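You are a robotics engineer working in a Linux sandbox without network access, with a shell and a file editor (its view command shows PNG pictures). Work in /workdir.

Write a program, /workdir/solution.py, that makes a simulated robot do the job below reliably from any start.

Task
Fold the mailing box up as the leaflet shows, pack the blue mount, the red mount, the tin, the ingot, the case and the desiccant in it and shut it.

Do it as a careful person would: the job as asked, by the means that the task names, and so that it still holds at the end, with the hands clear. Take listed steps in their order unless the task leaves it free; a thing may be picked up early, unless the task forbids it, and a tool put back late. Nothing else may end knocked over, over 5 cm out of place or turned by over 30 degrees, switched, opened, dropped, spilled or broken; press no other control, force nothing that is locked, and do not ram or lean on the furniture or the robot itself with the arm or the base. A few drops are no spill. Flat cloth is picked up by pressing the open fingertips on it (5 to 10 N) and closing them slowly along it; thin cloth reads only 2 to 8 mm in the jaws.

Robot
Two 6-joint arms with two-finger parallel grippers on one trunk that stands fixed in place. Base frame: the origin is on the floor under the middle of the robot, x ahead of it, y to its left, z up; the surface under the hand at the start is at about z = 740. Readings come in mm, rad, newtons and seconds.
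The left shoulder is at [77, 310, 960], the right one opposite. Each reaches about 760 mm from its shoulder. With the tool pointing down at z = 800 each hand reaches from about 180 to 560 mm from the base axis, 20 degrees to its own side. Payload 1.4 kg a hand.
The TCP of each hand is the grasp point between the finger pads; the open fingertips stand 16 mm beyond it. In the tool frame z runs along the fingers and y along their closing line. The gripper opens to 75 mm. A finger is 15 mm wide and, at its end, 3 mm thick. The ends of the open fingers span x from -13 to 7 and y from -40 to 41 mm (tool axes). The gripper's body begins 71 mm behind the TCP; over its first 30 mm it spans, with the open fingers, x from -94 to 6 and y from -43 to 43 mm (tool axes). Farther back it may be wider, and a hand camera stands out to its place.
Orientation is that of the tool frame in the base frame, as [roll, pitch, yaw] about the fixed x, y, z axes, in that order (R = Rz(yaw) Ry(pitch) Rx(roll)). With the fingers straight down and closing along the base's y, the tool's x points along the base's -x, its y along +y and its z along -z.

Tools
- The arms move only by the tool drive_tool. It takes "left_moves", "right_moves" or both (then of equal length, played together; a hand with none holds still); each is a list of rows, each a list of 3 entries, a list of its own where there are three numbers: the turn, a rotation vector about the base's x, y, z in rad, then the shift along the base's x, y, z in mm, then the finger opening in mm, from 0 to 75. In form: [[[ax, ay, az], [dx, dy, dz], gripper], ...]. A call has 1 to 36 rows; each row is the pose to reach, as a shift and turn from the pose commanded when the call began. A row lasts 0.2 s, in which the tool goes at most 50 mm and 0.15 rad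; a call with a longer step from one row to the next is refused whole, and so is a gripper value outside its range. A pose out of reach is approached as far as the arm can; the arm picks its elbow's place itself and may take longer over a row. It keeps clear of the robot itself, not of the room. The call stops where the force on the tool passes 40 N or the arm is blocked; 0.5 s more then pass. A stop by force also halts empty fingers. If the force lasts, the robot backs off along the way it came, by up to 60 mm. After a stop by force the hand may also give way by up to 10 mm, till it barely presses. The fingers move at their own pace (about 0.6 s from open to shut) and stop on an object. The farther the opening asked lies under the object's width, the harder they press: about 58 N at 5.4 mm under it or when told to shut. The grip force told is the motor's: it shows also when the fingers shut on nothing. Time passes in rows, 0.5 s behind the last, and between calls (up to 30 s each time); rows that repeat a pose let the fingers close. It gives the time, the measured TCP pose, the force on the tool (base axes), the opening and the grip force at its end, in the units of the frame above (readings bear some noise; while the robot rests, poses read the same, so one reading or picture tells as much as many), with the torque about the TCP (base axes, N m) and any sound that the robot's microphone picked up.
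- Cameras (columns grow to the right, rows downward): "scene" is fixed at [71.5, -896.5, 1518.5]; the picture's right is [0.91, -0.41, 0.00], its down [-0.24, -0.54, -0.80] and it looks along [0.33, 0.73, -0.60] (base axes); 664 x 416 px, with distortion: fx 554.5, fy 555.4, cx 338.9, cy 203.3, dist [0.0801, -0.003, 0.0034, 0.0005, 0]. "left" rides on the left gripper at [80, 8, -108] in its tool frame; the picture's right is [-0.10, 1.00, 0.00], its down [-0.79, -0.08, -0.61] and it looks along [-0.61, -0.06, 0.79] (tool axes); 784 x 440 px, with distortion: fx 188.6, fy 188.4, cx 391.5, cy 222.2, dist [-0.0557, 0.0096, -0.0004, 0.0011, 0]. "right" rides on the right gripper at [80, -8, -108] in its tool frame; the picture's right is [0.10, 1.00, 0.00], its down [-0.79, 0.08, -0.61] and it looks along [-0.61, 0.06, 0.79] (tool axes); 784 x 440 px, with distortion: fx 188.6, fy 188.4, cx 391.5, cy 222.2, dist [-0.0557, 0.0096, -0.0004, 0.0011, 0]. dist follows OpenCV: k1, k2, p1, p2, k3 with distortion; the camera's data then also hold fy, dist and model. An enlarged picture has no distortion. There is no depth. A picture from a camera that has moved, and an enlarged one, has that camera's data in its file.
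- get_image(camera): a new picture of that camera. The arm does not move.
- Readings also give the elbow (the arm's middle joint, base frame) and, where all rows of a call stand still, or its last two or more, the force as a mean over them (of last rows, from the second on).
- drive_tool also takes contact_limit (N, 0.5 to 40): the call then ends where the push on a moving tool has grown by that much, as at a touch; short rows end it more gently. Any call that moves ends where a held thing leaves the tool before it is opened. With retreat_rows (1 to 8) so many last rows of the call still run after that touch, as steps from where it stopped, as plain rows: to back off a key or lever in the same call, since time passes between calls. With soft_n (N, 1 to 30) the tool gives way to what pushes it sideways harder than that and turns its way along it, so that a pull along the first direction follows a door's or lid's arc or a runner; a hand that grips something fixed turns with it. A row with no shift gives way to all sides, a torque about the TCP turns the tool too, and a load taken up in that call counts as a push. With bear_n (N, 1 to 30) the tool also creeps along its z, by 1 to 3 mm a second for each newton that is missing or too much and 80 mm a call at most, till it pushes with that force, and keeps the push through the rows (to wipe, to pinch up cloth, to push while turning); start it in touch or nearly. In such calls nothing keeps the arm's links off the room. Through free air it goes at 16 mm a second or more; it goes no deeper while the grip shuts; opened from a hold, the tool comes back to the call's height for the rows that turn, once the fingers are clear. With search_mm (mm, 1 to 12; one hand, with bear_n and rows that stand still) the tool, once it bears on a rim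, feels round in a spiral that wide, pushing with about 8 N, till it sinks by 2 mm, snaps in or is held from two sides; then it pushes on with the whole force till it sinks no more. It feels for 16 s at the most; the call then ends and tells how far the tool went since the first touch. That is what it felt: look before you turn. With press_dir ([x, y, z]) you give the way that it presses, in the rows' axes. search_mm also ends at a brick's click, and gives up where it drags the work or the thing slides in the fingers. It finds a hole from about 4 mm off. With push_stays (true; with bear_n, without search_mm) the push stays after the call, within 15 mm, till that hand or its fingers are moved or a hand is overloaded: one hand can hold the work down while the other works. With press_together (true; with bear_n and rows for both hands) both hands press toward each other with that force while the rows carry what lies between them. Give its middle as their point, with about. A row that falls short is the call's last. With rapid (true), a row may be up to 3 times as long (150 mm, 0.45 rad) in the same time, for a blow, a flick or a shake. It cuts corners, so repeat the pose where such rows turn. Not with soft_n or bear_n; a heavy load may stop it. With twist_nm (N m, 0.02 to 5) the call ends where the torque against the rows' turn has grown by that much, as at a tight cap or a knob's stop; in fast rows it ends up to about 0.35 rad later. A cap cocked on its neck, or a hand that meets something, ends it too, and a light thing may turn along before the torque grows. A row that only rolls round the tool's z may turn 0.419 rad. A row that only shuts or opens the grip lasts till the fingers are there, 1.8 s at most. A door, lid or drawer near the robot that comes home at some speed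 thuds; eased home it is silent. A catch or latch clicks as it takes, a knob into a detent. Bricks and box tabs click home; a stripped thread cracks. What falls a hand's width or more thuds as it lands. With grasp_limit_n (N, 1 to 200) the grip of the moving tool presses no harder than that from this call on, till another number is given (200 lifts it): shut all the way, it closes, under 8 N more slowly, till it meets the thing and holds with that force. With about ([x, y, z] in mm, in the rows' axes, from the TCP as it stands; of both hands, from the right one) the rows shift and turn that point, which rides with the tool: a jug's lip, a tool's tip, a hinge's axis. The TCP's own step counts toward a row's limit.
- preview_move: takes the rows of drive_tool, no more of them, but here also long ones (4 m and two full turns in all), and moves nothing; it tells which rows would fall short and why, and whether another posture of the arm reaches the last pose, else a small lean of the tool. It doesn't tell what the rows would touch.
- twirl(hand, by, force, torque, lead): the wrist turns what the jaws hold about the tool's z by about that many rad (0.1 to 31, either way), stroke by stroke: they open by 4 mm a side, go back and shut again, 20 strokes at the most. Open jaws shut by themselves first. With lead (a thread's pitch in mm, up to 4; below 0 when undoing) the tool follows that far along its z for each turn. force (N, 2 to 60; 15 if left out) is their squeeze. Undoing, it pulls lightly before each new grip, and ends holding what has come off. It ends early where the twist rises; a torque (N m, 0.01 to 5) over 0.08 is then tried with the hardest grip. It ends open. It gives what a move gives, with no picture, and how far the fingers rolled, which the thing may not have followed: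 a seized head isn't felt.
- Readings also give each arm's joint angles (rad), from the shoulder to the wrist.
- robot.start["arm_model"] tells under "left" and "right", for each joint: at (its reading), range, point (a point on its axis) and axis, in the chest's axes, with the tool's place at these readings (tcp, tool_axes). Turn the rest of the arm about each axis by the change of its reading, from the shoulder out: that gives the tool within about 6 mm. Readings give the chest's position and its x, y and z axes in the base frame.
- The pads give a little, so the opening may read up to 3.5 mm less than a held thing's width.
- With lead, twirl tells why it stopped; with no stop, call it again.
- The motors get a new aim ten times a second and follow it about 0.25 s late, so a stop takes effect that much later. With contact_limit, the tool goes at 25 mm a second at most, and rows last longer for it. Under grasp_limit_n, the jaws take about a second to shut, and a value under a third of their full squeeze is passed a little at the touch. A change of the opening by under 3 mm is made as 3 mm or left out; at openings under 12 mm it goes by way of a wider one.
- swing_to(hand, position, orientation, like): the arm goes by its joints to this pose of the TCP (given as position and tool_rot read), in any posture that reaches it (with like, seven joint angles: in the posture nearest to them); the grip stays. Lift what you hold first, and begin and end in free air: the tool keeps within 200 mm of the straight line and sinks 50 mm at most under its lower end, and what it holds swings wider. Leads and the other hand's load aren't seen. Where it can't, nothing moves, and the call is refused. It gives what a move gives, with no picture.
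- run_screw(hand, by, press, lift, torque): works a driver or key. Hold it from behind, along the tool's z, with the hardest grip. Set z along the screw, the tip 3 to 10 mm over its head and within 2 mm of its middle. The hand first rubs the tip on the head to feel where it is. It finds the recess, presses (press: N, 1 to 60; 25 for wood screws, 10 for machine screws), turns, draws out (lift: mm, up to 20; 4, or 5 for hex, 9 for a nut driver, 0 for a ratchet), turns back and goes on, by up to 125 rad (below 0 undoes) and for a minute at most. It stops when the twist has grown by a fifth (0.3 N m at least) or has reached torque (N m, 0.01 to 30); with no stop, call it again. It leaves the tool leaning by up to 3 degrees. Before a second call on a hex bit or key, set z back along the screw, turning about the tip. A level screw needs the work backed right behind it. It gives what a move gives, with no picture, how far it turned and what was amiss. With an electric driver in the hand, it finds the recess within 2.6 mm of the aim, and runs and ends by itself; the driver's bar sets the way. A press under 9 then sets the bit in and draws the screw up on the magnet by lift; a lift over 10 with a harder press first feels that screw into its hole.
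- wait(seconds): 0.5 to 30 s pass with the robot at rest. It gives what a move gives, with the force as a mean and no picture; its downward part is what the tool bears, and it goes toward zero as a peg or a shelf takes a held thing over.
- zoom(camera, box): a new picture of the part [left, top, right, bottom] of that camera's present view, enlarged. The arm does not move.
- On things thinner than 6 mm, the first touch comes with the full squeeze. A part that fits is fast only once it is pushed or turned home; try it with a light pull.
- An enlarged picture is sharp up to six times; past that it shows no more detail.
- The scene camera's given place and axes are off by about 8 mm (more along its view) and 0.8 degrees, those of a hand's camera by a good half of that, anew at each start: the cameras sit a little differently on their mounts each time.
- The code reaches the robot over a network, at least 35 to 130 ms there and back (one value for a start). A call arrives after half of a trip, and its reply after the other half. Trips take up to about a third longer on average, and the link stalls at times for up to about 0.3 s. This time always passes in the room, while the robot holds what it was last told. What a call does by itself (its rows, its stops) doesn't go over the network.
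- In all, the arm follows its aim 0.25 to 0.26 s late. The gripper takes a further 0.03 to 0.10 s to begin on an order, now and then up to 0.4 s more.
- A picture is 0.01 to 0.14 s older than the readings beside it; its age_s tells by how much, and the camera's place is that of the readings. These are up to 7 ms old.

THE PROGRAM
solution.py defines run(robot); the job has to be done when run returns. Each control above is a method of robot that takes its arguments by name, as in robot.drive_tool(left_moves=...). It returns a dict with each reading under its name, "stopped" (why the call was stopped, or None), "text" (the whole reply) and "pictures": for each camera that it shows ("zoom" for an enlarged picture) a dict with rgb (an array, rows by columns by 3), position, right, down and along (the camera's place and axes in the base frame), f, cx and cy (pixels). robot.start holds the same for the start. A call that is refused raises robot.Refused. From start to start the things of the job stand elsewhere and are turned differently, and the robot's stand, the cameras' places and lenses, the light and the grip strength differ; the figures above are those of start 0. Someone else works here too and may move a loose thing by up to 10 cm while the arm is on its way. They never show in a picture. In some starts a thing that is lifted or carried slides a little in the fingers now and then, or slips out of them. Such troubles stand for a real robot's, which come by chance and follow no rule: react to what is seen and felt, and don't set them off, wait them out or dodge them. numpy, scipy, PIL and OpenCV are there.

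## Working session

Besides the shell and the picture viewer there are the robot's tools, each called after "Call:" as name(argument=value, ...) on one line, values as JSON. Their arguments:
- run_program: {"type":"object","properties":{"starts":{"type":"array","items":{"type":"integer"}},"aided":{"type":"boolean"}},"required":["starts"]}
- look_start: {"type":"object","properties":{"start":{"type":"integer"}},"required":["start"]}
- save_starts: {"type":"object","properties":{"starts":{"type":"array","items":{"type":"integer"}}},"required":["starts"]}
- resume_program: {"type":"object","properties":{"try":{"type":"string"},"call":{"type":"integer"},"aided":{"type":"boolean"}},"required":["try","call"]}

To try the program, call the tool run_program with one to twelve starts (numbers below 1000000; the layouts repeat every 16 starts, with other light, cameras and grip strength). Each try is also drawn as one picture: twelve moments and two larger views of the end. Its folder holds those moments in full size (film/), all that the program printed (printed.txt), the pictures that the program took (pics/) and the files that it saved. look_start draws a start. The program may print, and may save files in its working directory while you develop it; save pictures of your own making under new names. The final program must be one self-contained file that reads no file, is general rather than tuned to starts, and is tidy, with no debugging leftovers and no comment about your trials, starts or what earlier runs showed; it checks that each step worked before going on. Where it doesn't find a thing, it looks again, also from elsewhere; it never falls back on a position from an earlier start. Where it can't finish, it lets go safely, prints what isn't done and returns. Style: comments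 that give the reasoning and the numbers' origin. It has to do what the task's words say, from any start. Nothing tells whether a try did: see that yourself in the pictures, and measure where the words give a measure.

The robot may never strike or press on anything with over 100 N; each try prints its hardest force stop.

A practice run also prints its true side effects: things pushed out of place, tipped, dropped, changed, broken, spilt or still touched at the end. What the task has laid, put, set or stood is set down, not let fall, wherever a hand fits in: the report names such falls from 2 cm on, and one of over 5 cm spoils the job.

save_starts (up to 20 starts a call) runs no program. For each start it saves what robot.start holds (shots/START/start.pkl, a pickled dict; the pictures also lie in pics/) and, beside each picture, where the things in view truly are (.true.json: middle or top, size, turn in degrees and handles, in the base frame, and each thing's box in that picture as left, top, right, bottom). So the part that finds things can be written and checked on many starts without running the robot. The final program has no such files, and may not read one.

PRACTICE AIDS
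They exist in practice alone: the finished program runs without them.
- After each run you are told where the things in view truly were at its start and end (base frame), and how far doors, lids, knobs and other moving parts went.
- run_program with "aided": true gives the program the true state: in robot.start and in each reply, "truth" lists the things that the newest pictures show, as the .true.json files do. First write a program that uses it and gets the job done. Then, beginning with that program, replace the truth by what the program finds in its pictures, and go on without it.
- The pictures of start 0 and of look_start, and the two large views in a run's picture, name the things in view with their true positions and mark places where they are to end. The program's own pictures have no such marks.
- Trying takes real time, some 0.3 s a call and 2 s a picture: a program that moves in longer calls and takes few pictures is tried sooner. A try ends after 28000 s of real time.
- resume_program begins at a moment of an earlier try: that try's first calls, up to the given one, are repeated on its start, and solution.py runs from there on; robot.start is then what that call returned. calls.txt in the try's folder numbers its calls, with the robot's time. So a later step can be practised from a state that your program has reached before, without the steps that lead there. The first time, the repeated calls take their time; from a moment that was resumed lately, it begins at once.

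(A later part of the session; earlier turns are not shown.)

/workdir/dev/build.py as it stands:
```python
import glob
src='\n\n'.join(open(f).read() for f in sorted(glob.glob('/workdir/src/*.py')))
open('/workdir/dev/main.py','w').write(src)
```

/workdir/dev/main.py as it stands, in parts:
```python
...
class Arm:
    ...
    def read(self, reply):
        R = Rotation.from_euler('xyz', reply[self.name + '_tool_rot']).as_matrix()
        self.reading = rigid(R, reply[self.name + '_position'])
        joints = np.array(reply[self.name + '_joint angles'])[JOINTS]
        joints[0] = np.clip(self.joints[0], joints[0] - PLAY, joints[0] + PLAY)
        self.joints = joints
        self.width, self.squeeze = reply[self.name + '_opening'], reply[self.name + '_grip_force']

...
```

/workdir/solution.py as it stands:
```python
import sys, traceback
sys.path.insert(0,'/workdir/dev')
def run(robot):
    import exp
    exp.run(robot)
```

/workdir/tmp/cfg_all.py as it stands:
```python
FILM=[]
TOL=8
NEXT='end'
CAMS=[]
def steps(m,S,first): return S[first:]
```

```bash
cd /workdir && cat src/f_carry.py
```

```text
# ---------------------------------------------------------------- moving the things

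# Rows as in GAUGING. The right hand's views cover the table wherever that hand can reach.
SURVEY = [(320, -400, 190, 100, 0, 0), (470, -400, 190, 100, 10, 180), (470, -220, 190, 260, 10, 190),
          (320, -220, 190, 260, 0, 0), (320, -20, 190, 270, 0, 0), (460, -20, 190, 270, 15, 215)]
GRIP_HEIGHT = 6.0  # of the fingertips over the underside of what they hold: three times their error


def hand_points():
    """Points on the shut fingers and on the rest of the hand, and which way each moves on opening.

    The sizes of the fingers' ends, the body and the camera are given; the taper is from pictures.
    """
    def block(low, high, step):
        return np.array(list(itertools.product(*[np.linspace(a, b, int((b - a) / step) + 2)
                                                 for a, b in zip(low, high)])))

    def slab(z):
        back = np.interp(-z, [-16, 5, 35, 62], [-7, -22, -45, -88])
        thickness = np.interp(-z, [-16, -3, 3, 15, 30, 50], [3, 6, 8, 12, 18, 26])
        return block((back, 0, z), (6, thickness, z + 0.1), 12)[::2]

    one = np.vstack([slab(z) for z in np.linspace(16, -66, 12)])
    body = np.vstack([block((-96, -44, -95), (8, 44, -71), 22), block((72, -21, -135), (100, 21, -100), 22),
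                      block((-74, -30, -200), (-14, 30, -110), 35)])
    return np.vstack([one, one * (1, -1, 1), body]), np.repeat([1, -1, 0], [len(one), len(one), len(body)])


HAND, HAND_SIDE = hand_points()


def room(job, tool, opening, item):
    """How near the hand at this pose comes to anything but the item, in mm."""
    points = apply(tool, HAND + np.outer(HAND_SIDE, Y) * opening / 2)
    x, y, z = points.T
    deck = 186 + max(job.right.errors[13], 0)  # the robot's front; it keeps its readings clear of that
    gaps = [z[HAND[:, 2] < -25].min() - TABLE - 8,  # the table, for all but the fingers' ends
            np.maximum(x - deck, z - 905)[z > 830].min(initial=99),
            np.maximum(job.far + 0.2 * (z - TABLE) - x, job.leaflet_end - y).min() - 15]  # it leans back
    gaps += [other.distance(points).min() for other in job.items if other is not item]
    for M, panel in zip(job.box.frames()[1:], list(PANELS.values())[1:]):
        local = apply(inv(M), points)
        outside = (local[:, :2] @ panel.walls.T - panel.limits).max(1)
        gaps.append(np.maximum(outside, np.abs(local[:, 2] - CARD / 2) - CARD / 2).min())
    return min(gaps)


def survey(job):
    """Finds the things that are not packed yet, and the table's top."""
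    job.rest(job.left)
    views = [job.view(job.right, stance(*pose)) for pose in SURVEY]
    if job.table is None:
        wood, _ = chart(views, 'wood', 0)
        top = cv2.morphologyEx((wood > 0.5).astype(np.uint8), cv2.MORPH_OPEN, disc(9))
        job.table = cv2.morphologyEx(top, cv2.MORPH_CLOSE, disc(70)) > 0  # closes over the things
    # The tin comes last, when the places of the others are known.
    missing = [item for item in sorted(job.items, key=lambda item: item.colour == 'silver')
               if not item.packed and not item.find(views, possible(job, item))]
    if missing:  # it is looked for again from other places
        views += [job.view(job.right, stance(x + 30, y + 70, 150, 180, lean, side))
                  for x, y, _, _, lean, side in SURVEY]
        for item in missing:
            if not item.find(views, possible(job, item)):
                find_in_tray(job, item)


def find_in_tray(job, item):
    """Searches the tray's floor for the outline of a thing that has slipped out over it."""
    views = job.look()
    job.rest(job.left)
    places = apply(job.box.pose, grid(range(-60, 61, 24), range(-48, 49, 24), CARD)).reshape(-1, 3)
    finds = [item.match(views, x, y, CARD) for x, y, _ in places
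             if all(other.distance(np.array([x, y, 0])) > 10 for other in job.items if other.packed)]
    pose, quality = max(finds, key=lambda find: find[1], default=(None, 0))
    if quality < 0.55:  # the shadows in a bare tray make up to 0.47
        raise Failed(f'the {item.name} is not to be found')
    item.pose = pose


def possible(job, item):
    """Where on the map an item can be. Only the tin can be mixed up, with card and with labels."""
    if item.colour != 'silver':
        return cv2.dilate(job.table.astype(np.uint8), disc(30)) > 0
    points = grid(MAP_X, MAP_Y, TABLE)
    local = apply(inv(job.box.pose), points)
    others = [other.distance(points) > 12 for other in job.items
              if other is not item and other.pose is not None]
    flat = [panel.covers(local, 10) for name, panel in PANELS.items()
            if all(abs(job.box.angles[link]) < 45 for link in lineage(name))]
    return job.table & np.all(others, axis=0) & ~np.any(flat, axis=0)


def holds(job, item, grasp, poses, opening):
    """Of the item's poses, that at which the right hand is best off: its merit and the pose.

    Merit is the hand's room in mm, 9 being ample, less what is awkward about the posture. The
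    wrist rolls some 115 degrees each way, and the hand has to get 65 mm above the grasp.
    """
    arm, best = job.right, (-np.inf, None)
    for pose in poses:
        tool = pose @ grasp
        twist = abs(wrap(heading(tool[:3, 0] * (1, 1, 0)) - heading(arm.points[0] - tool[:3, 3])))
        merit = min(room(job, tool, opening, item), 9) - twist / 60 if twist < 115 else -np.inf
        if merit > best[0]:
            q, miss = arm.solve(tool)
            merit -= 12 * max(0, 0.9 - q[2])  # a stretched arm is unsteady
            merit -= 5 * sum(np.abs(tool - tried).max() < 8 and gap(tool, tried)[1] < 0.12
                             for tried in job.misses)
            if (merit > best[0] and miss < 1.5 and arm.margin(q) > 3
                    and arm.solve(shift(0, 0, 65) @ tool, q)[1] < 12):
                best = (merit, pose)
    return best


def alike(item, pose):
    """The poses in which an item looks the same."""
    return [pose @ rigid(turn(Z, angle)) for angle in range(0, 360, 15 if item.round else 180)]


def plan_grasp(job, item, goals):
    """The best way to bring an item to one of the goals: merit, grasp, width, start and goal."""
    best = (-np.inf,)
    ways = [(0, item.width)] if item.round else [(0, item.width), (90, item.length)]
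    for (across, width), lean in itertools.product(ways, (0, 10, 20, 30, 40, 48, -10, -20, -30, -40, -50)):
        if best[0] > 18 - abs(lean) / 8:  # the most that a grasp of this lean could have
            continue
        grasp = put(upright(across, lean, across), (0, 0, GRIP_HEIGHT + 6 * sin(abs(lean))), (-2, 0, 14))
        first, start = holds(job, item, grasp, alike(item, item.pose), min(width + 20, 75))
        if first + 9 - abs(lean) / 8 > best[0]:
            second, goal = holds(job, item, grasp, goals, width + 8)
            merit = first + second - abs(lean) / 8 - 3 * max(0, 4 - min(first, second))
            if merit > best[0]:
                best = (merit, grasp, width, start, goal)
    return best


def spy(job, item, tool):
    """Looks for the item again from over a grasp, and tells whether it is still there.

    Someone may have moved it meanwhile. The fingers have 10 mm to spare on each side, so the
    planned grasp holds for a shift of 8 mm, or a turn of 13 degrees.
    """
    before = item.pose
    views = [job.view(job.right, shift(0, 0, 75) @ tool @ shift(-25, 0, 0))]
    pose, quality = item.match(views, *before[:2, 3])
    if quality > 0.55 and np.linalg.norm(pose[:3, 3] - before[:3, 3]) < 8:
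        item.pose = pose
        return item.round or abs(wrap(heading(pose[:3, 0]) - heading(before[:3, 0]), 180)) < 13
    job.rig.swing(job.right, shift(0, 0, 130) @ tool)
    survey(job)
    if np.linalg.norm(item.pose[:3, 3] - before[:3, 3]) > 4:
        return False
    item.pose = before
    job.travel(job.right, shift(0, 0, 75) @ tool)
    return True


def convey(job, take, leave):
    """Carries what the right hand holds from one pose to another and sets it down.

    It is carried low, so that it would not fall far: 34 mm clears the other things (22 mm), and
    only the box's walls (50 mm) call for more.
    """
    rig, arm = job.rig, job.right
    front = job.box.pose[1, 3] - 140 if job.box.angles['near side'] > 45 else np.inf
    height = 62 if take[1, 3] > front - 20 else 34
    rig.move(arm, shift(0, 0, height) @ take, mm=15)
    if leave[1, 3] > front + 50:
        # On the way in, the hand turns with the arm, so that the wrist's roll stays as it is.
        place = np.array([leave[0, 3], front, leave[2, 3]])
        more = heading(place - arm.points[0]) - heading(leave[:3, 3] - arm.points[0])
        ahead = rigid(turn(Z, more) @ leave[:3, :3], place)
        rig.swing(arm, shift(0, 0, height) @ ahead)
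        rig.move(arm, [shift(0, 0, 61) @ ahead, shift(0, 0, 59) @ leave], mm=25, slack=40)
    else:
        rig.swing(arm, shift(0, 0, height) @ leave)
    rig.move(arm, shift(0, 0, 26) @ leave, mm=20)
    rig.steer(arm, shift(0, 0, 24) @ leave)  # takes out the friction's lag, just over the neighbours
    rig.move(arm, shift(0, 0, -2) @ leave, mm=10)


def draw_near(job, item):
    """Drags a thing nearer under the shut fingertips: so laid, the hand reaches 60 mm farther."""
    def on_top(R):
        return put(R, apply(item.pose, (0, 0, item.height + 2)))

    rig, arm = job.rig, job.right
    home = heading(arm.points[0] - item.pose[:3, 3])
    R = max((upright(home + side, 54, home) for side in (90, -90)),
            key=lambda R: room(job, on_top(R), 0, item))
    if spy(job, item, on_top(R)):
        start = inv(rig.frame) @ on_top(R)
        end = inv(rig.frame) @ shift(60 * cos(home), 60 * sin(home), 0) @ on_top(R)
        rig.move(arm, shift(0, 0, 20) @ start, 0, slack=40)
        rig.move(arm, [start, start, end, end], push=[None, -6 * Z, -6 * Z, None], mm=8)
        item.drawn = True
        rig.move(arm, shift(0, 0, 70) @ end, mm=20, slack=40)


def transfer(job, item, goals):
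    """Takes an item to one of the goals with the right hand, and tells whether it got there."""
    def held():
        return abs(arm.width - width) < 6  # the pads give by up to 3.5 mm

    rig, arm = job.rig, job.right
    merit, *plan = plan_grasp(job, item, goals)
    job.rest(job.left)
    rig.grip(arm, 75, 0)
    far = np.linalg.norm((item.pose[:3, 3] - arm.points[0])[:2]) > 620  # where the arm is nearly straight
    if far and (not plan or (merit < 2 and not item.drawn)):
        draw_near(job, item)
        return False
    if not plan:
        raise Failed(f'the {item.name} is out of reach')
    grasp, width, start, goal = plan
    if not spy(job, item, start @ grasp):
        return False
    take = min(alike(item, item.pose), key=lambda pose: gap(pose, start)[1]) @ grasp
    frame, rig.frame, done = rig.frame, np.eye(4), False
    job.misses.append(take)
    try:
        rig.move(arm, shift(0, 0, 35) @ take, min(width + 20, 75))
        rig.move(arm, take, mm=12)
        rig.grip(arm, 0, 3, grasp_limit_n=30)  # half of the full squeeze is ample for things this light
        if held():
            job.misses.pop()
            convey(job, take, goal @ grasp)
            done, item.pose = held(), goal
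    except Failed:
        with contextlib.suppress(Failed):
            rig.grip(arm, arm.opening)
            if held() and rig.tip(arm)[2] > TABLE + 20:  # it is not let fall, but put back
                rig.move(arm, shift(0, 0, TABLE + 68 - rig.tip(arm)[2]) @ arm.pose(), mm=15, slack=70)
                rig.swing(arm, shift(0, 0, 60) @ take)
                rig.move(arm, take, mm=12)
    finally:
        rig.frame = frame
    rig.grip(arm, min(width + (8 if done else 20), 75), 1, grasp_limit_n=200)
    rig.move(arm, inv(frame) @ shift(0, 0, max(0, TABLE + 85 - apply(arm.pose(), TIP)[2])) @ arm.pose(),
             mm=25, slack=70)
    return done


def in_the_way(job, points, sweep):
    """Whether things at these points would be met by the blank or by the hands that fold it.

    The limits round the blank's poses in `sweep` are its outline and 35 mm for a thing's size.
    """
    x, y = points[..., 0] - job.offset, points[..., 1]
    met = (y > -140) & (x > 250) & (x < 555)  # where the right hand works on the front wall
    for pose in sweep:
        u, v, _ = np.moveaxis(apply(inv(pose), points), -1, 0)
        met |= ((np.abs(u) < 180) & (v > -175)) | ((np.abs(u) < 130) & (v > -225))
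    return met


def parking(job, item, barred):
    """Free places for an item, the handiest first, each as the poses that it may have there.

    Best are those 260 to 440 mm from the shoulder, with room for the open hand and off the edge.
    """
    points = grid(MAP_X, MAP_Y, TABLE)
    edge = cv2.distanceTransform(job.table.astype(np.uint8), cv2.DIST_L2, 5) * CELL
    space = np.min([other.distance(points) for other in job.items if other is not item], axis=0)
    reach = np.linalg.norm((points - job.right.points[0])[..., :2], axis=-1)
    cost = (np.maximum(reach - 440, 0) + 3 * np.maximum(260 - reach, 0) + 6 * np.maximum(70 - space, 0)
            + 0.15 * np.linalg.norm(points - item.pose[:3, 3], axis=-1) + 3 * np.maximum(60 - edge, 0))
    cost[barred | (edge < 40) | (space < 42) | (points[..., 0] < 270)] = np.inf
    for _ in range(4):
        i, j = np.unravel_index(cost.argmin(), cost.shape)
        if np.isfinite(cost[i, j]):
            facing = heading(points[i, j] - job.right.points[0])
            yield [pose for more in ((0,) if item.round else (0, 90))
                   for pose in alike(item, on_table(MAP_X[i], MAP_Y[j], facing + more))]
        cost[max(i - 10, 0):i + 11, max(j - 10, 0):j + 11] = np.inf


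def clear_way(job):
    """Sets aside what lies where the box is to be folded."""
    survey(job)
    drawn = shift(*lack(job)) @ job.box.pose  # the blank's way is that of the next two steps
    sweep = [between(drawn, job.spot(370, 187), t, np.zeros(3)) for t in np.linspace(0, 1, 6)]
    sweep += [job.box.pose, job.spot(385, 160, 27)]
    barred = cv2.dilate(in_the_way(job, grid(MAP_X, MAP_Y, TABLE), sweep).astype(np.uint8), disc(12)) > 0
    for _ in range(16):
        blocking = [item for item in job.items if in_the_way(job, item.pose[:3, 3], sweep)]
        if not blocking:
            job.rest(job.right)
            return
        choices = [(plan_grasp(job, item, goals)[0], item, goals) for item in blocking
                   for goals in itertools.islice(parking(job, item, barred), 2)]
        if not choices:
            break
        _, item, goals = max(choices, key=lambda choice: choice[0])
        if not transfer(job, item, goals):
            survey(job)
    raise Failed('no room could be made for folding')
```

```bash
cd /workdir && ls runs/110_start248 | head -30; tail -15 runs/110_start248/printed.txt | cut -c1-400; cat dev/cfg.py; cat src/h_steps.py
```

```text
calls.txt
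ck_clear_way_78_109.5.pkl
ck_crease_front_wall_390_639.2.pkl
ck_end_1130_1835.9.pkl
ck_fold_back_ears_464_767.8.pkl
ck_fold_back_wall_504_856.8.pkl
ck_fold_far_side_140_198.8.pkl
ck_fold_flap_627_1087.0.pkl
ck_fold_front_ears_349_552.8.pkl
ck_fold_front_wall_414_676.6.pkl
ck_fold_near_side_228_349.1.pkl
ck_fold_wings_527_896.0.pkl
ck_gauge_0_0.0.pkl
ck_pack_648_1128.7.pkl
ck_shut_1079_1741.4.pkl
film
film.png
full.txt
log.txt
looks
pics
printed.txt
solution.py
# practice only: lets each thing go once over the front wall, to see how the recovery fares
FILM=[]
TOL=8
NEXT='end'
CAMS=[]
import numpy as np, os, sys
def steps(m,S,first):
    rng=np.random.default_rng(int(os.getcwd().split('start')[-1]) if 'start' in os.getcwd() and os.getcwd().split('start')[-1].isdigit() else os.getpid())
    orig=m.convey;state={'item':None,'done':set(),'log':None}
    tr=m.transfer
    def transfer(job,item,goals):
        state['item']=item
        return tr(job,item,goals)
    m.transfer=transfer
    sv=m.survey
    def survey(job):
        try: sv(job)
        finally:
            if state['log']:
                T=sys.modules['exp'].T;t=T.get(state['log'],{});b=T['mailing box']
                c=np.array(t.get('centre',[0,0,0]))
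                m.say('DROPPED',state['log'],'uvz',m.apply(m.inv(m.on_table(*b['centre'][:2],b['yaw'])),c),{k:v for k,v in t.items() if k not in('name','centre','box')})
                state['log']=None
    m.survey=survey
    def convey(job,take,leave):
        rig,arm,item=job.rig,job.right,state['item']
        front=job.box.pose[1,3]-140
        if job.box.angles['near side']<45 or leave[1,3]<front+50 or item.name in state['done'] or take[1,3]>front-20: return orig(job,take,leave)
        state['done'].add(item.name)
        rig.move(arm,m.shift(0,0,34)@take,mm=15)
        place=np.array([leave[0,3],front,leave[2,3]])
        more=m.heading(place-arm.points[0])-m.heading(leave[:3,3]-arm.points[0])
        ahead=m.rigid(m.turn(m.Z,more)@leave[:3,:3],place)
        rig.swing(arm,m.shift(0,0,34)@ahead)
        A,B=m.shift(0,0,61)@ahead,m.shift(0,0,59)@leave
        off=rng.uniform(45,110)
        y=job.box.pose[1,3]-83+off
        t=(y-m.apply(A,m.TIP)[1])/(m.apply(B,m.TIP)[1]-m.apply(A,m.TIP)[1])
        t=min(t,1);rig.move(arm,[A,m.between(A,B,t)],mm=25,slack=40)
        m.say('FORCED',item.name,round(off));state['log']=item.name
        rig.grip(arm,min(arm.width+14,75),3);m.film(rig)
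        raise m.Failed('forced')
    m.convey=convey
    pi=m.pack_item
    def pack_item(job,item):
        try: pi(job,item);m.say('PACKED',item.name)
        except m.Failed: m.say('NOTPACKED',item.name);job.let_go();item.packed=True
    m.pack_item=pack_item
    return S[first:]
# ---------------------------------------------------------------- the leaflet's steps

# The places of the box, and the grips and leans of the hands, are chosen from the arms' model: they
# keep the wrists inside their ranges, and the hands off the robot, the leaflet and each other.
# A panel counts as folded from about 75 degrees on: the panels that follow push it square. A side
# needs 83: leaning out, it lifts its ear by 0.6 mm a degree, and the front wall jams on that.
TRAY = (394, 120)  # where both hands reach the tray well


def lack(job):
    """The shift that the flat blank needs for the left hand to work on its far side.

    That side has to lie 55 mm clear of the leaflet, and within 445 mm of the arm's first axis.
    """
    x, y, _ = apply(job.box.pose, (120, 10, 0))
    goal = np.clip(y, 90, 330)
    reach = job.left.points[0, 0] + np.sqrt(445 ** 2 - (goal - job.left.points[0, 1]) ** 2)
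    return np.array([np.clip(x, 420, min(reach, job.far - 55)) - x, goal - y, 0])


def fold_far_side(job):
    def act():
        if job.box.angles['far side'] < 58 and np.linalg.norm(lack(job)) > 16:
            drag(job, lack(job) + 10 * unit(lack(job)))
        else:
            stand_up(job, 'far', 20, 0, -1, job.spot(370, 187), job.spot(410, 187))

    job.look()
    repeat(job, 'the far side is not up', ['far side'], lambda: job.box.angles['far side'] > 83, act, 14)


def fold_near_side(job):
    def act():
        bring(job, job.spot(420, 187), 25, 12)
        stand_up(job, 'near', -40, 30, 1, job.spot(385, 160, 27), job.spot(380, 166))

    repeat(job, 'the near side is not up', ['near side'], lambda: job.box.angles['near side'] > 83, act, 14)


def fold_front_ears(job):
    """The right hand holds the blank down meanwhile, by the end of the inner wall."""
    for side, u, holder in (('near', 60, upright(180, 45, -85)), ('far', -60, upright(155, 45, -100))):
        def act():
            bring(job, job.spot(380, 166), 20, 6)
            hold(job, job.right, (u, -165), holder, 8)
            turn_ear(job, side, 'front')
            unhold(job, job.right)

        name = side + ' front ear'
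        repeat(job, f'the {name} is not folded', [name], lambda: job.box.angles[name] > 74, act)


def crease_front_wall(job):
    """Tips the tray over the front wall, which then stands off the table far enough for a finger."""
    def act():
        held = grab(job, 'near side', -35, 22, 32, 1)
        carry(job, held, job.spot(400, 170))
        tip_tray(job, 'front wall', held, 55)
        job.box.angles['front wall'] = spring_back(55)
        carry(job, held, job.spot(*TRAY))
        release(job, job.left, held)

    repeat(job, 'the front wall is not creased', ['front wall'],
           lambda: job.box.angles['front wall'] > 19, act)


def astride(v, z, lean, opening, which=1):
    """The right hand with its fingers in line with v, and the leading (1) or trailing one at a place.

    The folded front wall has its middle at v = -83, its faces 4.5 mm off that, its top at z = 52.
    """
    return put(turn(Y, -8) @ upright(180, lean, -90), (0, v, z), finger(which * opening / 2))


def roll_front_wall(job):
    """One finger lifts the wall, bends its end over the ears and leads that down inside.

    It keeps near the free edge: on a short lever it would push the wall so hard that the ears
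    swing in under the inner wall. The other finger comes down outside, so that closing the two
    lays the plies together.
    """
    rig, arm = job.rig, job.right

    def touch(wall, top, inner, out):
        """The v and z of a fingertip that lies on the inner wall's back, `out` from its crease."""
        M = folded('inner wall', {'front wall': wall, 'wall top': top, 'inner wall': inner})
        return apply(M, (0, -141.3 - out, 0))[1:] - (2.5 * max(sin(wall + top + inner), 0), 0)

    def follow(way, mm):  # v, z, lean, opening, and the push along v and z
        rig.move(arm, [astride(*row[:4]) for row in way], [row[3] for row in way],
                 [np.array([0, *row[4:]]) for row in way], finger(way[-1][3] / 2), mm=mm, rad=0.05, rest=2)

    wall, top = job.box.angles['front wall'], max(job.box.angles['wall top'], 0)
    if job.box.angles['inner wall'] < 30:
        way = [(*touch(wall - 8 + t * (96 - wall), top + 5 * t, top / 6 + 4 * t, 22 + 9 * t),
                30 - 22 * t, 4 + 42 * t, 3 * t, 0) for t in np.linspace(0, 1, 5)]
        job.approach(arm, astride(way[0][0] - 45, way[0][1], 30, 4), 4)
        follow(way, 10)
        for angle in (12, 25, 42, 60, 78):  # round the wall's top
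            if angle > top:
                follow([(*touch(91, angle, 11, 31), 5, 46, 5 * cos(angle + 18), -5.5 * sin(angle + 18))], 6)
    else:  # its end is curled from an earlier roll, so the other finger raises it by its outside
        job.approach(arm, astride(-140, 30, 48, 75, -1), 75)
        way = ((-125, 26, 48, 75), (-92, 32, 40, 70), (-91, 40, 20, 52), (-92, 42, 8, 44))
        rig.move(arm, [astride(*row, -1) for row in way], [row[3] for row in way], 3 * Y, mm=8, rad=0.05)
    # The inner wall is led down on its arc, while the other finger stays outside at v = -94.
    for v, z, *push in ((-50, 43, -0.5, -7), (-52, 36, -0.5, -11), (-57, 28, 0, -13), (-62, 18, 0, -11)):
        follow([(v, z, 0, v + 94, *push)], 6)
        if rig.tip(arm)[2] < 15:
            break
    if rig.tip(arm)[2] > 27:
        raise Failed('the inner wall does not go down')
    close_plies(job)


def close_plies(job):
    """Squeezes the wall's plies together at their foot, which brings the tabs into the slots' mouths.

    The fingers are open before the hand rises: else they would draw the tabs out again.
    """
    job.rig.move(job.right, astride(-83, 6, 0, 0), [8], -6 * Z, mm=3, rest=2)
    job.rig.move(job.right, astride(-83, 3, 0, 0), 26, mm=8, rest=2)


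def seat_tabs(job):
    """Strokes the inner wall down between the fingers till its tabs click.

    That takes a grip of about 10 N: under a hard one the inner wall sticks to the ears. The jaws
    often pass so light a limit, so the grip is tried till it reads right.
    """
    def sprung():
        return arm.width > 10.5  # the three plies read about 9.4 mm when they lie close

    rig, arm, start = job.rig, job.right, astride(-83, 30, 0, 0)
    for _ in range(6):
        rig.move(arm, start, 18, mm=8)
        rig.grip(arm, 8, 3, grasp_limit_n=7)  # under 8 N the jaws shut slowly, and don't bounce
        for force in (10, 14, 18, 23):
            if rig.heard.count('click') > 1 or sprung() or rig.tip(arm)[2] < 14:  # it has slid down
                break
            rig.move(arm, start, push=-force * Z, mm=4, rest=3)
            if arm.squeeze > 18 and force > 10:  # these strokes only keep the tabs in the mouths
                break
        apart = sprung()
        rig.move(arm, rig.where(arm), mm=8)  # the push ends before the fingers open
        rig.grip(arm, 28, grasp_limit_n=200)
        if 'click' in rig.heard:
            break
        if apart:
            rig.move(arm, astride(-81, 12, 0, 0), mm=8)
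            close_plies(job)
    rig.move(arm, astride(-83, 80, 0, 0))


def press_wall_top(job, u):
    """Presses the inner wall's tabs into the floor's slots."""
    rig, arm, top = job.rig, job.right, put(upright(270, 8, -130), (u, -82, 52))
    job.rest(job.left)
    job.approach(arm, shift(0, 0, 10) @ top, 50)
    rig.move(arm, [top] * 3, push=[-3 * Z, -10 * Z, -20 * Z], mm=8, rest=2)
    rig.move(arm, [top, shift(0, 0, 35) @ top], push=[-2 * Z, None])


def fold_front_wall(job):
    def curl():
        """Finds how far a wall that has sprung open keeps the bends of an earlier roll."""
        views = job.look('front wall')
        boxes = [Box(job.box.pose, {**job.box.angles, 'wall top': top, 'inner wall': inner})
                 for top, inner in ((0, 0), (25, 4), (50, 8), (50, 36), (50, 64))]
        job.box = max(boxes, key=lambda box: scan(views, box, 'front wall'))

    def act():
        if job.box.angles['front wall'] < 80:
            if job.box.angles['wall top'] > 20:
                curl()
            bring(job, job.spot(*TRAY), 20, 6)
            hold(job, job.left, (0, 60), upright(175, 36, 90), 18)
            try:
                roll_front_wall(job)
            except Failed:
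                job.box.angles.update({'front wall': 48, 'wall top': 50, 'inner wall': 8})  # it springs open
                raise
            job.box.angles.update({'front wall': 90, 'wall top': 81, 'inner wall': 99, 'near side': 89,
                                   'far side': 89, 'near front ear': 90, 'far front ear': 90})
            seat_tabs(job)
            unhold(job, job.left)
        else:  # the tabs stand in the slots' mouths, or beside them
            press_wall_top(job, 0)
            if 'click' not in rig.heard:
                job.approach(job.right, astride(-83, 65, 0, 0), 50)
                rig.move(job.right, astride(-83, 30, 0, 0), mm=15)
                seat_tabs(job)
        for u in (-50, 50):  # over each of the two tabs
            if rig.heard.count('click') == 1:
                press_wall_top(job, u)

    rig = job.rig
    rig.heard = ''
    repeat(job, 'the front wall has not clicked home', ['front wall'],
           lambda: 'click' in rig.heard and job.box.angles['front wall'] > 80, act, 6)


def fold_back_ears(job):
    """The right hand stands against the front wall, so that the tray can't turn with the ear."""
    rig, stopper = job.rig, put(upright(270, 45, -95), (0, -94.5, 18))
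    for side in ('near', 'far'):
        def act():
            bring(job, job.spot(*TRAY), 20, 6)
            job.approach(job.right, shift(0, -20, 0) @ stopper, 70)
            rig.move(job.right, stopper, mm=8)
            turn_ear(job, side, 'back')
            rig.move(job.right, shift(0, -25, 7) @ stopper)

        name = side + ' back ear'
        repeat(job, f'the {name} is not folded', [name], lambda: job.box.angles[name] > 74, act)


def fold_back_wall(job):
    """The wall stays up by a third of the way, and holds the lid off the table."""
    def act():
        bring(job, job.spot(*TRAY), 20, 6)
        held = grab(job, 'near side', 35, 24, -18, 1)
        carry(job, held, job.spot(400, 95, 10))
        tip_tray(job, 'back wall', held, 84)
        job.box.angles['back wall'] = 30
        carry(job, held, job.spot(405, 70))
        release(job, job.left, held)

    repeat(job, 'the back wall is not folded', ['back wall'], lambda: job.box.angles['back wall'] > 20, act)


def fold_wings(job):
    """The wrist's range takes a wing half of the way; a second grip takes it past square."""
    square, turned = job.spot(405, 70), job.spot(405, 40, 13)
    # For each grip: the box's place, the pinch, and the angles at which the bend begins and ends.
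    ways = {'near wing': ((square, (48, 28, 65, -1), 30, 105), (turned, (48, 28, 68, 1), 80, 157)),
            'far wing': ((turned, (48, 28, 90, -1), 0, 98), (turned, (35, 22, 40, 1), 75, 157))}
    for name, (start, finish) in ways.items():
        def act():
            place, *way = start if job.box.angles[name] < 40 else finish
            bring(job, place, 15, 4)
            bend(job, name, *way)

        # A wing has to be square, or it would land on the side instead of inside it.
        repeat(job, f'the {name} is not folded', ['back wall', name],
               lambda: job.box.angles[name] > 86, act, 6)


def fold_flap(job):
    """The flap is only folded square: it is its spring that holds the lid shut."""
    def act():
        bring(job, job.spot(405, 40, 13), 25, 14)
        bend(job, 'flap', (0, 17, -15, -1), 0, 94)

    repeat(job, 'the flap is not folded', ['back wall', 'flap'], lambda: job.box.angles['flap'] > 40, act)


def inside(job, item, pose, margin=0):
    """Whether an item stands where neither the walls nor the lid's wings and flap will meet it.

    The wings come down at u = 91, the flap at v = -75, and the back ears stand at v = 82.
    """
    u, v, _ = apply(inv(job.box.pose), item.rim(pose)).T
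    return min(89 - np.abs(u).max(), v.min() + 66, 80 - v.max()) > margin


def slot_for(job, item):
    """The item's slot, shifted if what is packed already leaves no room there for the fingers."""
    def worth(way):  # room beside it up to 12 mm, a short shift, and by all means clear of the walls
        pose = job.box.pose @ rigid(turn(Z, yaw), (u + way[0], v + way[1], CARD))
        space = min([other.distance(item.rim(pose)).min() for other in job.items if other.packed] + [12])
        return space - 0.4 * np.hypot(*way) - 99 * (not inside(job, item, pose, 6)), pose

    u, v, yaw = item.slot
    return max(map(worth, itertools.product(range(-18, 19, 3), repeat=2)), key=lambda pair: pair[0])[1]


def pack_item(job, item):
    """Brings an item to its slot, by way of a handier place if it can't be taken well for that."""
    def best(choices):
        return max(((plan_grasp(job, item, goals)[0], goals) for goals in choices), key=lambda pair: pair[0])

    wanted, leeway = [9, -5], 14  # merits under which it is set aside first; how far off it may stand
    for _ in range(10):
        slot = slot_for(job, item)
        merit, goals = best([alike(item, slot)])
        if wanted and merit < wanted[0]:
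            barred = grid(MAP_X, MAP_Y, TABLE)[..., 1] > job.box.pose[1, 3] - 175  # a hand's width before it
            other, places = best([[], *parking(job, item, barred)])
            if other > merit + 4:
                if transfer(job, item, places):
                    wanted.pop(0)
                else:
                    survey(job)
                continue
        if transfer(job, item, goals):
            item.pose, quality = item.match(job.look(), *slot[:2, 3], CARD)
            item.packed = quality > 0.4 and inside(job, item, item.pose) and gap(item.pose, slot)[0] < leeway
            if item.packed:
                return
            leeway = np.inf
        survey(job)
    raise Failed(f'the {item.name} is not packed')


def pack(job):
    """The right hand packs; each thing is seen to stand in its slot before the next is taken."""
    bring(job, job.spot(403, 45), 20, 7)
    for item in job.items:
        if not item.packed:
            pack_item(job, item)


def sweep_lid(job):
    """The left hand brings the lid over, and holds it with the flap well above the front wall.

    While the lid is steep, the fingertip keeps to one spot of it: sliding, it would drag the box.
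    """
    rig, wall, lid = job.rig, job.box.angles['back wall'], job.box.angles['lid']

    def behind(wall, lid, opening=75, out=139):  # a fingertip on the lid's back, `out` from its crease
        lean = np.interp(wall + lid, [30, 90, 135, 155], [35, 20, 14, 35])
        place = apply(folded('lid', {'back wall': wall, 'lid': lid}), (0, 134.3 + out, 0))
        return put(turn(Y, -15) @ upright(180, lean, 90), place, finger(opening / 2))

    # The push would shift the box, so the right hand stands against its front wall.
    stopper = astride(-91.5, 25, 45, 0)
    job.approach(job.right, shift(0, -25, 5) @ stopper, 0)
    rig.move(job.right, stopper, mm=8)
    job.approach(job.left, behind(wall, lid) @ shift(0, 18, -65), 75)
    way = [behind(a, lid) for a in np.linspace(wall, 90, 7)]
    rig.move(job.left, [way[0] @ shift(0, 18, 0)] + way, mm=22)
    rig.move(job.left, [behind(88, a) for a in np.linspace(lid, max(lid, 50), 7)[1:]], push=-Z, mm=22)
    rig.move(job.left, [behind(88, 60, 50, 120), behind(88, 67, 0, 100)], [50, 0], -Z, finger(0), mm=8)
    job.box.angles.update({'back wall': 88, 'lid': 67})


def tuck_flap(job):
    """A fingertip folds the flap under and draws it down; the pad's friction is ample for that.

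    The other finger hovers over the lid, which it would hold down if the first one slid.
    """
    def on_flap(lid, flap, out, lean):
        """The trailing fingertip on the flap's back, `out` from its crease."""
        M = folded('flap', {'back wall': 88, 'lid': lid, 'flap': flap})
        return astride(*apply(M, (0, 297.6 + out, 0))[1:], lean, 75, -1)

    rig, arm, leading, trailing = job.rig, job.right, finger(37.5), finger(-37.5)
    first = on_flap(67, 53, 16, 38)  # the flap has sprung back to 53 degrees
    rig.move(arm, [astride(-140, 55, 45, 0), astride(-160, 140, 45, 0)], mm=25)
    rig.move(arm, [shift(0, -10, 25) @ first, shift(0, 0, 9) @ first], 75, point=trailing, mm=15)
    rig.steer(arm, shift(0, 0, 6) @ first)
    rig.steer(arm, shift(0, 0, -2) @ on_flap(70, 56, 16, 38))
    # The left hand's shut fingers, set on the table, bear the push from behind.
    brace = put(turn(Y, -8) @ upright(180, 14, 90), (0, 95, 0))
    down = [shift(0, v, z) @ brace for v, z in ((25, 95), (15, 12), (0, 5))]
    rig.move(job.left, [shift(0, 20, 20) @ rig.where(job.left)] + down, mm=25)
    rig.steer(job.left, shift(0, 0, 4) @ brace)
    rig.move(job.left, brace, push=-12 * Z, mm=5)
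    # The flap is folded past square, with a push that grows as its spring does.
    way = ((70, 58, 16, 18, 0.5), (70, 72, 18, 18, 2.5), (71, 88, 20, 18, 4), (73, 102, 21, 17, 5))
    rig.move(arm, [on_flap(*row[:4]) for row in way], push=[row[4] * Y - 1.5 * Z for row in way],
             point=trailing, mm=5)
    # Its edge, some 14 mm under the fingertip, has to pass the inner wall at v = -78.
    for v, z in ((-63, 75), (-64, 66), (-65, 58), (-67, 49)):
        rig.steer(arm, astride(v, z, 15, 75, -1))
    # The hand rights itself, so that the other finger takes the lid over.
    rig.move(arm, [astride(-1, 63, 8, 75), astride(-12, 58, 1, 75)], push=[Y - 3 * Z, -3 * Z],
             point=leading, mm=5)
    press_lid(job)
    rig.move(job.left, [brace, shift(0, 20, 20) @ brace], mm=15)


def press_lid(job):
    """Presses the lid home. On a flap that is outside, it stops 12 mm higher."""
    rig, arm, leading = job.rig, job.right, finger(37.5)
    rig.move(arm, [astride(-45, z, -6, 75) for z in (52, 50)], push=[-2 * Z, -4 * Z], point=leading,
             mm=6, rest=2)
    if rig.tip(arm, leading)[2] > 56:
        raise Failed('the lid does not go home')
    rig.wait(6)  # the creases set meanwhile
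    rig.move(arm, shift(0, 0, 30) @ rig.where(arm), mm=8)
    job.box.angles.update({'back wall': 88, 'lid': 92, 'flap': 86, 'near wing': 90, 'far wing': 90,
                           'near back ear': 90, 'far back ear': 90})


def shut(job):
    """The last look, with both hands off, tells whether the lid stays down."""
    def lid():
        """180 when the lid lies level; the flap is inside from 166 on."""
        return job.box.angles['back wall'] + job.box.angles['lid']

    def act():
        try:
            if lid() > 166:
                job.rest(job.left)
                job.approach(job.right, astride(-45, 95, -6, 75), 75)
                press_lid(job)
            else:
                sweep_lid(job)
                tuck_flap(job)
        except Failed:
            job.box.angles.update({'back wall': 65, 'lid': 48})  # where it springs back to
            raise

    job.look('back wall', 'lid')
    repeat(job, 'the lid is not shut', ['back wall', 'lid'], lambda: lid() > 172, act, 5)
```

```bash
cd /workdir && cp tmp/cfg_all.py dev/cfg.py && python3 dev/build.py && cp dev/main.py solution.py && wc solution.py && python3 -c "import ast,sys; ast.parse(open('solution.py').read())" && grep -nE "open\(|import |say\(|film|print\(" solution.py
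```

```text
  2121  13858 100628 solution.py
13:import contextlib
14:import itertools
16:import cv2
17:import numpy as np
18:from scipy.spatial.transform import Rotation
2115:            print(f'Stopped, since {trouble}. Not done: {undone}.')
2118:        print('The box is folded, packed and shut.')
```

Call:
run_program(starts=[2000,2001,2002,2003,2004,2005,2006,2007,2008,2009,2010,2011])

```text
start 2000: the program ran to its end; ended at 1471 s after 857 calls; force stops 0; side effects: none; picture: runs/111_start2000/film.png
truly, at the start (base frame, mm): mailing box middle [472.0, 135.0, 741.0], turned -4.0 degrees; blue mount middle [483.0, -168.0, 749.0], turned -172.0 degrees; mailing box inside top [472.0, 136.0, 743.0], turned -4.0 degrees; red mount middle [461.0, -232.0, 749.0], turned -87.0 degrees; tin middle [357.0, -108.0, 750.0], turned 60.0 degrees; ingot middle [621.0, -52.0, 748.0], turned 140.0 degrees; case middle [346.0, -244.0, 749.0], turned -65.0 degrees; desiccant middle [504.0, -103.0, 751.0], turned 147.0 degrees; mailing box left front ear middle [345.0, 30.0, 741.0], turned to -0.0 degrees (shut 90.0, open 0.0); mailing box left side middle [352.0, 143.0, 741.0], turned to 0.0 degrees (shut 90.0, open 0.0); mailing box inner wall middle [461.0, -30.0, 741.0], turned to 0.0 degrees (shut 90.0, open 0.0); mailing box wall top middle [463.0, -3.0, 741.0], turned to -0.0 degrees (shut 90.0, open 0.0); mailing box front wall middle [465.0, 24.0, 741.0], turned to -0.0 degrees (shut 90.0, open 0.0); mailing box left back ear middle [359.0, 253.0, 741.0], turned to 0.0 degrees (shut 90.0, open 0.0); mailing box right front ear middle [585.0, 15.0, 741.0], turned to -0.0 degrees (shut 90.0, open 0.0); mailing box back wall middle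 [479.0, 245.0, 741.0], turned to -0.0 degrees (shut 90.0, open 0.0)
truly, at the end (base frame, mm): mailing box inside top [402.0, 51.0, 743.0], turned 1.0 degrees; mailing box wall top middle [404.0, -35.0, 790.0], turned to 81.0 degrees (shut 90.0, open 0.0); mailing box front wall middle [404.0, -38.0, 766.0], turned to 89.5 degrees (shut 90.0, open 0.0); mailing box inner wall middle [404.0, -31.0, 767.0], turned to 98.0 degrees (shut 90.0, open 0.0); mailing box back wall middle [401.0, 137.0, 766.0], turned to 87.5 degrees (shut 90.0, open 0.0); mailing box left side middle [306.0, 47.0, 766.0], turned to 90.4 degrees (shut 90.0, open 0.0); mailing box left lid wing middle [310.0, 52.0, 768.0], turned to 88.1 degrees (shut 90.0, open 0.0); mailing box lid middle [402.0, 56.0, 787.0], turned to 94.3 degrees (shut 90.0, open 0.0); mailing box right side middle [499.0, 51.0, 766.0], turned to 89.5 degrees (shut 90.0, open 0.0)
truly, parts that move: mailing box left front ear turns from 90 (shut) to 0 (open) degrees: -0 at the start, -23 to 146.4 on the way, 89.6 at the end; mailing box left side turns from 90 (shut) to 0 (open) degrees: 0 at the start, 0 to 146.1 on the way, 90.4 at the end; mailing box inner wall turns from 90 (shut) to 0 (open) degrees: 0 at the start, 0 to 110.7 on the way, 98 at the end; mailing box wall top turns from 90 (shut) to 0 (open) degrees: -0 at the start, -0.1 to 98.1 on the way, 81 at the end; mailing box front wall turns from 90 (shut) to 0 (open) degrees: -0 at the start, -0.7 to 91 on the way, 89.5 at the end; mailing box left back ear turns from 90 (shut) to 0 (open) degrees: 0 at the start, -23.4 to 143.4 on the way, 89.4 at the end; mailing box right front ear turns from 90 (shut) to 0 (open) degrees: -0 at the start, -25.9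 to 146.2 on the way, 89.6 at the end; mailing box back wall turns from 90 (shut) to 0 (open) degrees: -0 at the start, -1.9 to 90.5 on the way, 87.5 at the end
The box is folded, packed and shut.

start 2001: the program ran to its end; ended at 1610 s after 910 calls; force stops 0; side effects: none; picture: runs/111_start2001/film.png
truly, at the start (base frame, mm): mailing box middle [362.0, 145.0, 741.0], turned 48.0 degrees; blue mount middle [217.0, -164.0, 749.0], turned -102.0 degrees; mailing box inside top [361.0, 147.0, 743.0], turned 48.0 degrees; red mount middle [294.0, -301.0, 749.0], turned 141.0 degrees; tin middle [303.0, -103.0, 750.0], turned -49.0 degrees; ingot middle [486.0, -218.0, 748.0], turned 88.0 degrees; case middle [384.0, -219.0, 749.0], turned -167.0 degrees; desiccant middle [413.0, -160.0, 751.0], turned -86.0 degrees; mailing box left side middle [282.0, 55.0, 741.0], turned to 0.0 degrees (shut 90.0, open 0.0); mailing box left back ear middle [200.0, 128.0, 741.0], turned to 0.0 degrees (shut 90.0, open 0.0); mailing box left front ear middle [366.0, -19.0, 741.0], turned to -0.0 degrees (shut 90.0, open 0.0); mailing box back wall middle [279.0, 219.0, 741.0], turned to -0.0 degrees (shut 90.0, open 0.0); mailing box front wall middle [445.0, 72.0, 741.0], turned to -0.0 degrees (shut 90.0, open 0.0); mailing box wall top middle [465.0, 54.0, 741.0], turned to -0.0 degrees (shut 90.0, open 0.0); mailing box left lid wing middle [124.0, 208.0, 741.0], turned to 0.0 degrees (shut 90.0, open 0.0); mailing box inner wall middle [485.0, 36.0, 741.0], turned to -0.0 degrees (shut 90.0, open 0.0)
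truly, at the end (base frame, mm): mailing box wall top middle [404.0, -34.0, 790.0], turned to 80.6 degrees (shut 90.0, open 0.0); mailing box front wall middle [404.0, -38.0, 766.0], turned to 89.5 degrees (shut 90.0, open 0.0); mailing box inner wall middle [404.0, -30.0, 767.0], turned to 98.4 degrees (shut 90.0, open 0.0); mailing box back wall middle [401.0, 137.0, 766.0], turned to 87.5 degrees (shut 90.0, open 0.0); mailing box left side middle [306.0, 48.0, 766.0], turned to 89.5 degrees (shut 90.0, open 0.0); mailing box left lid wing middle [310.0, 52.0, 768.0], turned to 88.1 degrees (shut 90.0, open 0.0); mailing box lid middle [402.0, 56.0, 787.0], turned to 94.3 degrees (shut 90.0, open 0.0); mailing box right side middle [499.0, 51.0, 766.0], turned to 89.5 degrees (shut 90.0, open 0.0)
truly, parts that move: mailing box left side turns from 90 (shut) to 0 (open) degrees: 0 at the start, 0 to 144.9 on the way, 89.5 at the end; mailing box left back ear turns from 90 (shut) to 0 (open) degrees: 0 at the start, -20.3 to 144.1 on the way, 89.4 at the end; mailing box left front ear turns from 90 (shut) to 0 (open) degrees: -0 at the start, -20 to 145.8 on the way, 89.6 at the end; mailing box back wall turns from 90 (shut) to 0 (open) degrees: -0 at the start, -1.9 to 90.5 on the way, 87.5 at the end; mailing box front wall turns from 90 (shut) to 0 (open) degrees: -0 at the start, -0.6 to 90.8 on the way, 89.5 at the end; mailing box wall top turns from 90 (shut) to 0 (open) degrees: -0 at the start, -0.1 to 97.4 on the way, 80.6 at the end; mailing box left lid wing turns from 90 (shut) to 0 (open) degrees: 0 at the start, 0 to 151.2 on the way, 88.1 at the end; mailing box inner wall turns from 90 (shut) to 0 (open) degrees: -0 at the start, -0 to 109 on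 the way, 98.4 at the end
The box is folded, packed and shut.

start 2002: the program ran to its end; ended at 1585 s after 881 calls; force stops 1, the hardest at 40 N; side effects: none; picture: runs/111_start2002/film.png
truly, at the start (base frame, mm): mailing box middle [363.0, 121.0, 741.0], turned -15.0 degrees; blue mount middle [325.0, -118.0, 749.0], turned 123.0 degrees; mailing box inside top [364.0, 123.0, 743.0], turned -15.0 degrees; red mount middle [447.0, -154.0, 749.0], turned -4.0 degrees; tin middle [226.0, -216.0, 750.0], turned -33.0 degrees; ingot middle [425.0, -287.0, 748.0], turned 118.0 degrees; case middle [521.0, -114.0, 749.0], turned 45.0 degrees; desiccant middle [522.0, -42.0, 751.0], turned 105.0 degrees; mailing box inner wall middle [320.0, -38.0, 741.0], turned to 0.0 degrees (shut 90.0, open 0.0); mailing box left front ear middle [217.0, 44.0, 741.0], turned to -0.0 degrees (shut 90.0, open 0.0); mailing box left side middle [247.0, 153.0, 741.0], turned to 0.0 degrees (shut 90.0, open 0.0); mailing box wall top middle [327.0, -12.0, 741.0], turned to -0.0 degrees (shut 90.0, open 0.0); mailing box front wall middle [334.0, 14.0, 741.0], turned to -0.0 degrees (shut 90.0, open 0.0); mailing box right front ear middle [450.0, -19.0, 741.0], turned to -0.0 degrees (shut 90.0, open 0.0); mailing box left back ear middle [276.0, 259.0, 741.0], turned to 0.0 degrees (shut 90.0, open 0.0); mailing box back wall middle [392.0, 228.0, 741.0], turned to -0.0 degrees (shut 90.0, open 0.0)
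truly, at the end (base frame, mm): mailing box wall top middle [399.0, -30.0, 790.0], turned to 80.8 degrees (shut 90.0, open 0.0); mailing box front wall middle [399.0, -34.0, 766.0], turned to 89.5 degrees (shut 90.0, open 0.0); mailing box back wall middle [393.0, 141.0, 766.0], turned to 87.5 degrees (shut 90.0, open 0.0); mailing box left side middle [299.0, 50.0, 766.0], turned to 90.0 degrees (shut 90.0, open 0.0); mailing box left lid wing middle [303.0, 54.0, 768.0], turned to 87.9 degrees (shut 90.0, open 0.0); mailing box lid middle [396.0, 60.0, 787.0], turned to 94.3 degrees (shut 90.0, open 0.0); mailing box right side middle [493.0, 56.0, 766.0], turned to 89.5 degrees (shut 90.0, open 0.0)
truly, parts that move: mailing box inner wall turns from 90 (shut) to 0 (open) degrees: 0 at the start, -0.1 to 107.1 on the way, 98.3 at the end; mailing box left front ear turns from 90 (shut) to 0 (open) degrees: -0 at the start, -25.1 to 145.9 on the way, 89.6 at the end; mailing box left side turns from 90 (shut) to 0 (open) degrees: 0 at the start, 0 to 145.1 on the way, 90 at the end; mailing box wall top turns from 90 (shut) to 0 (open) degrees: -0 at the start, -0.1 to 97.4 on the way, 80.8 at the end; mailing box front wall turns from 90 (shut) to 0 (open) degrees: -0 at the start, -1 to 90.8 on the way, 89.5 at the end; mailing box right front ear turns from 90 (shut) to 0 (open) degrees: -0 at the start, -26 to 146 on the way, 89.6 at the end; mailing box left back ear turns from 90 (shut) to 0 (open) degrees: 0 at the start, -25 to 142.8 on the way, 89.4 at the end; mailing box back wall turns from 90 (shut) to 0 (open) degrees: -0 at the start, -1.9 to 90.5 on the way, 87.5 at the end
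The box is folded, packed and shut.

start 2003: the program ran to its end; ended at 1565 s after 884 calls; force stops 0; side effects: none; picture: runs/111_start2003/film.png
truly, at the start (base frame, mm): mailing box middle [440.0, 158.0, 741.0], turned 25.0 degrees; blue mount middle [504.0, -249.0, 749.0], turned -175.0 degrees; mailing box inside top [439.0, 159.0, 743.0], turned 25.0 degrees; red mount middle [374.0, -230.0, 749.0], turned 161.0 degrees; tin middle [355.0, -140.0, 750.0], turned -3.0 degrees; ingot middle [619.0, -74.0, 748.0], turned -90.0 degrees; case middle [486.0, -177.0, 749.0], turned 17.0 degrees; desiccant middle [719.0, -162.0, 751.0], turned 105.0 degrees; mailing box left side middle [330.0, 108.0, 741.0], turned to 0.0 degrees (shut 90.0, open 0.0); mailing box left front ear middle [377.0, 6.0, 741.0], turned to -0.0 degrees (shut 90.0, open 0.0); mailing box left back ear middle [284.0, 208.0, 741.0], turned to 0.0 degrees (shut 90.0, open 0.0); mailing box front wall middle [486.0, 57.0, 741.0], turned to -0.0 degrees (shut 90.0, open 0.0); mailing box wall top middle [497.0, 32.0, 741.0], turned to -0.0 degrees (shut 90.0, open 0.0); mailing box back wall middle [393.0, 259.0, 741.0], turned to -0.0 degrees (shut 90.0, open 0.0); mailing box inner wall middle [508.0, 8.0, 741.0], turned to -0.0 degrees (shut 90.0, open 0.0); mailing box left lid wing middle [248.0, 312.0, 741.0], turned to 0.0 degrees (shut 90.0, open 0.0)
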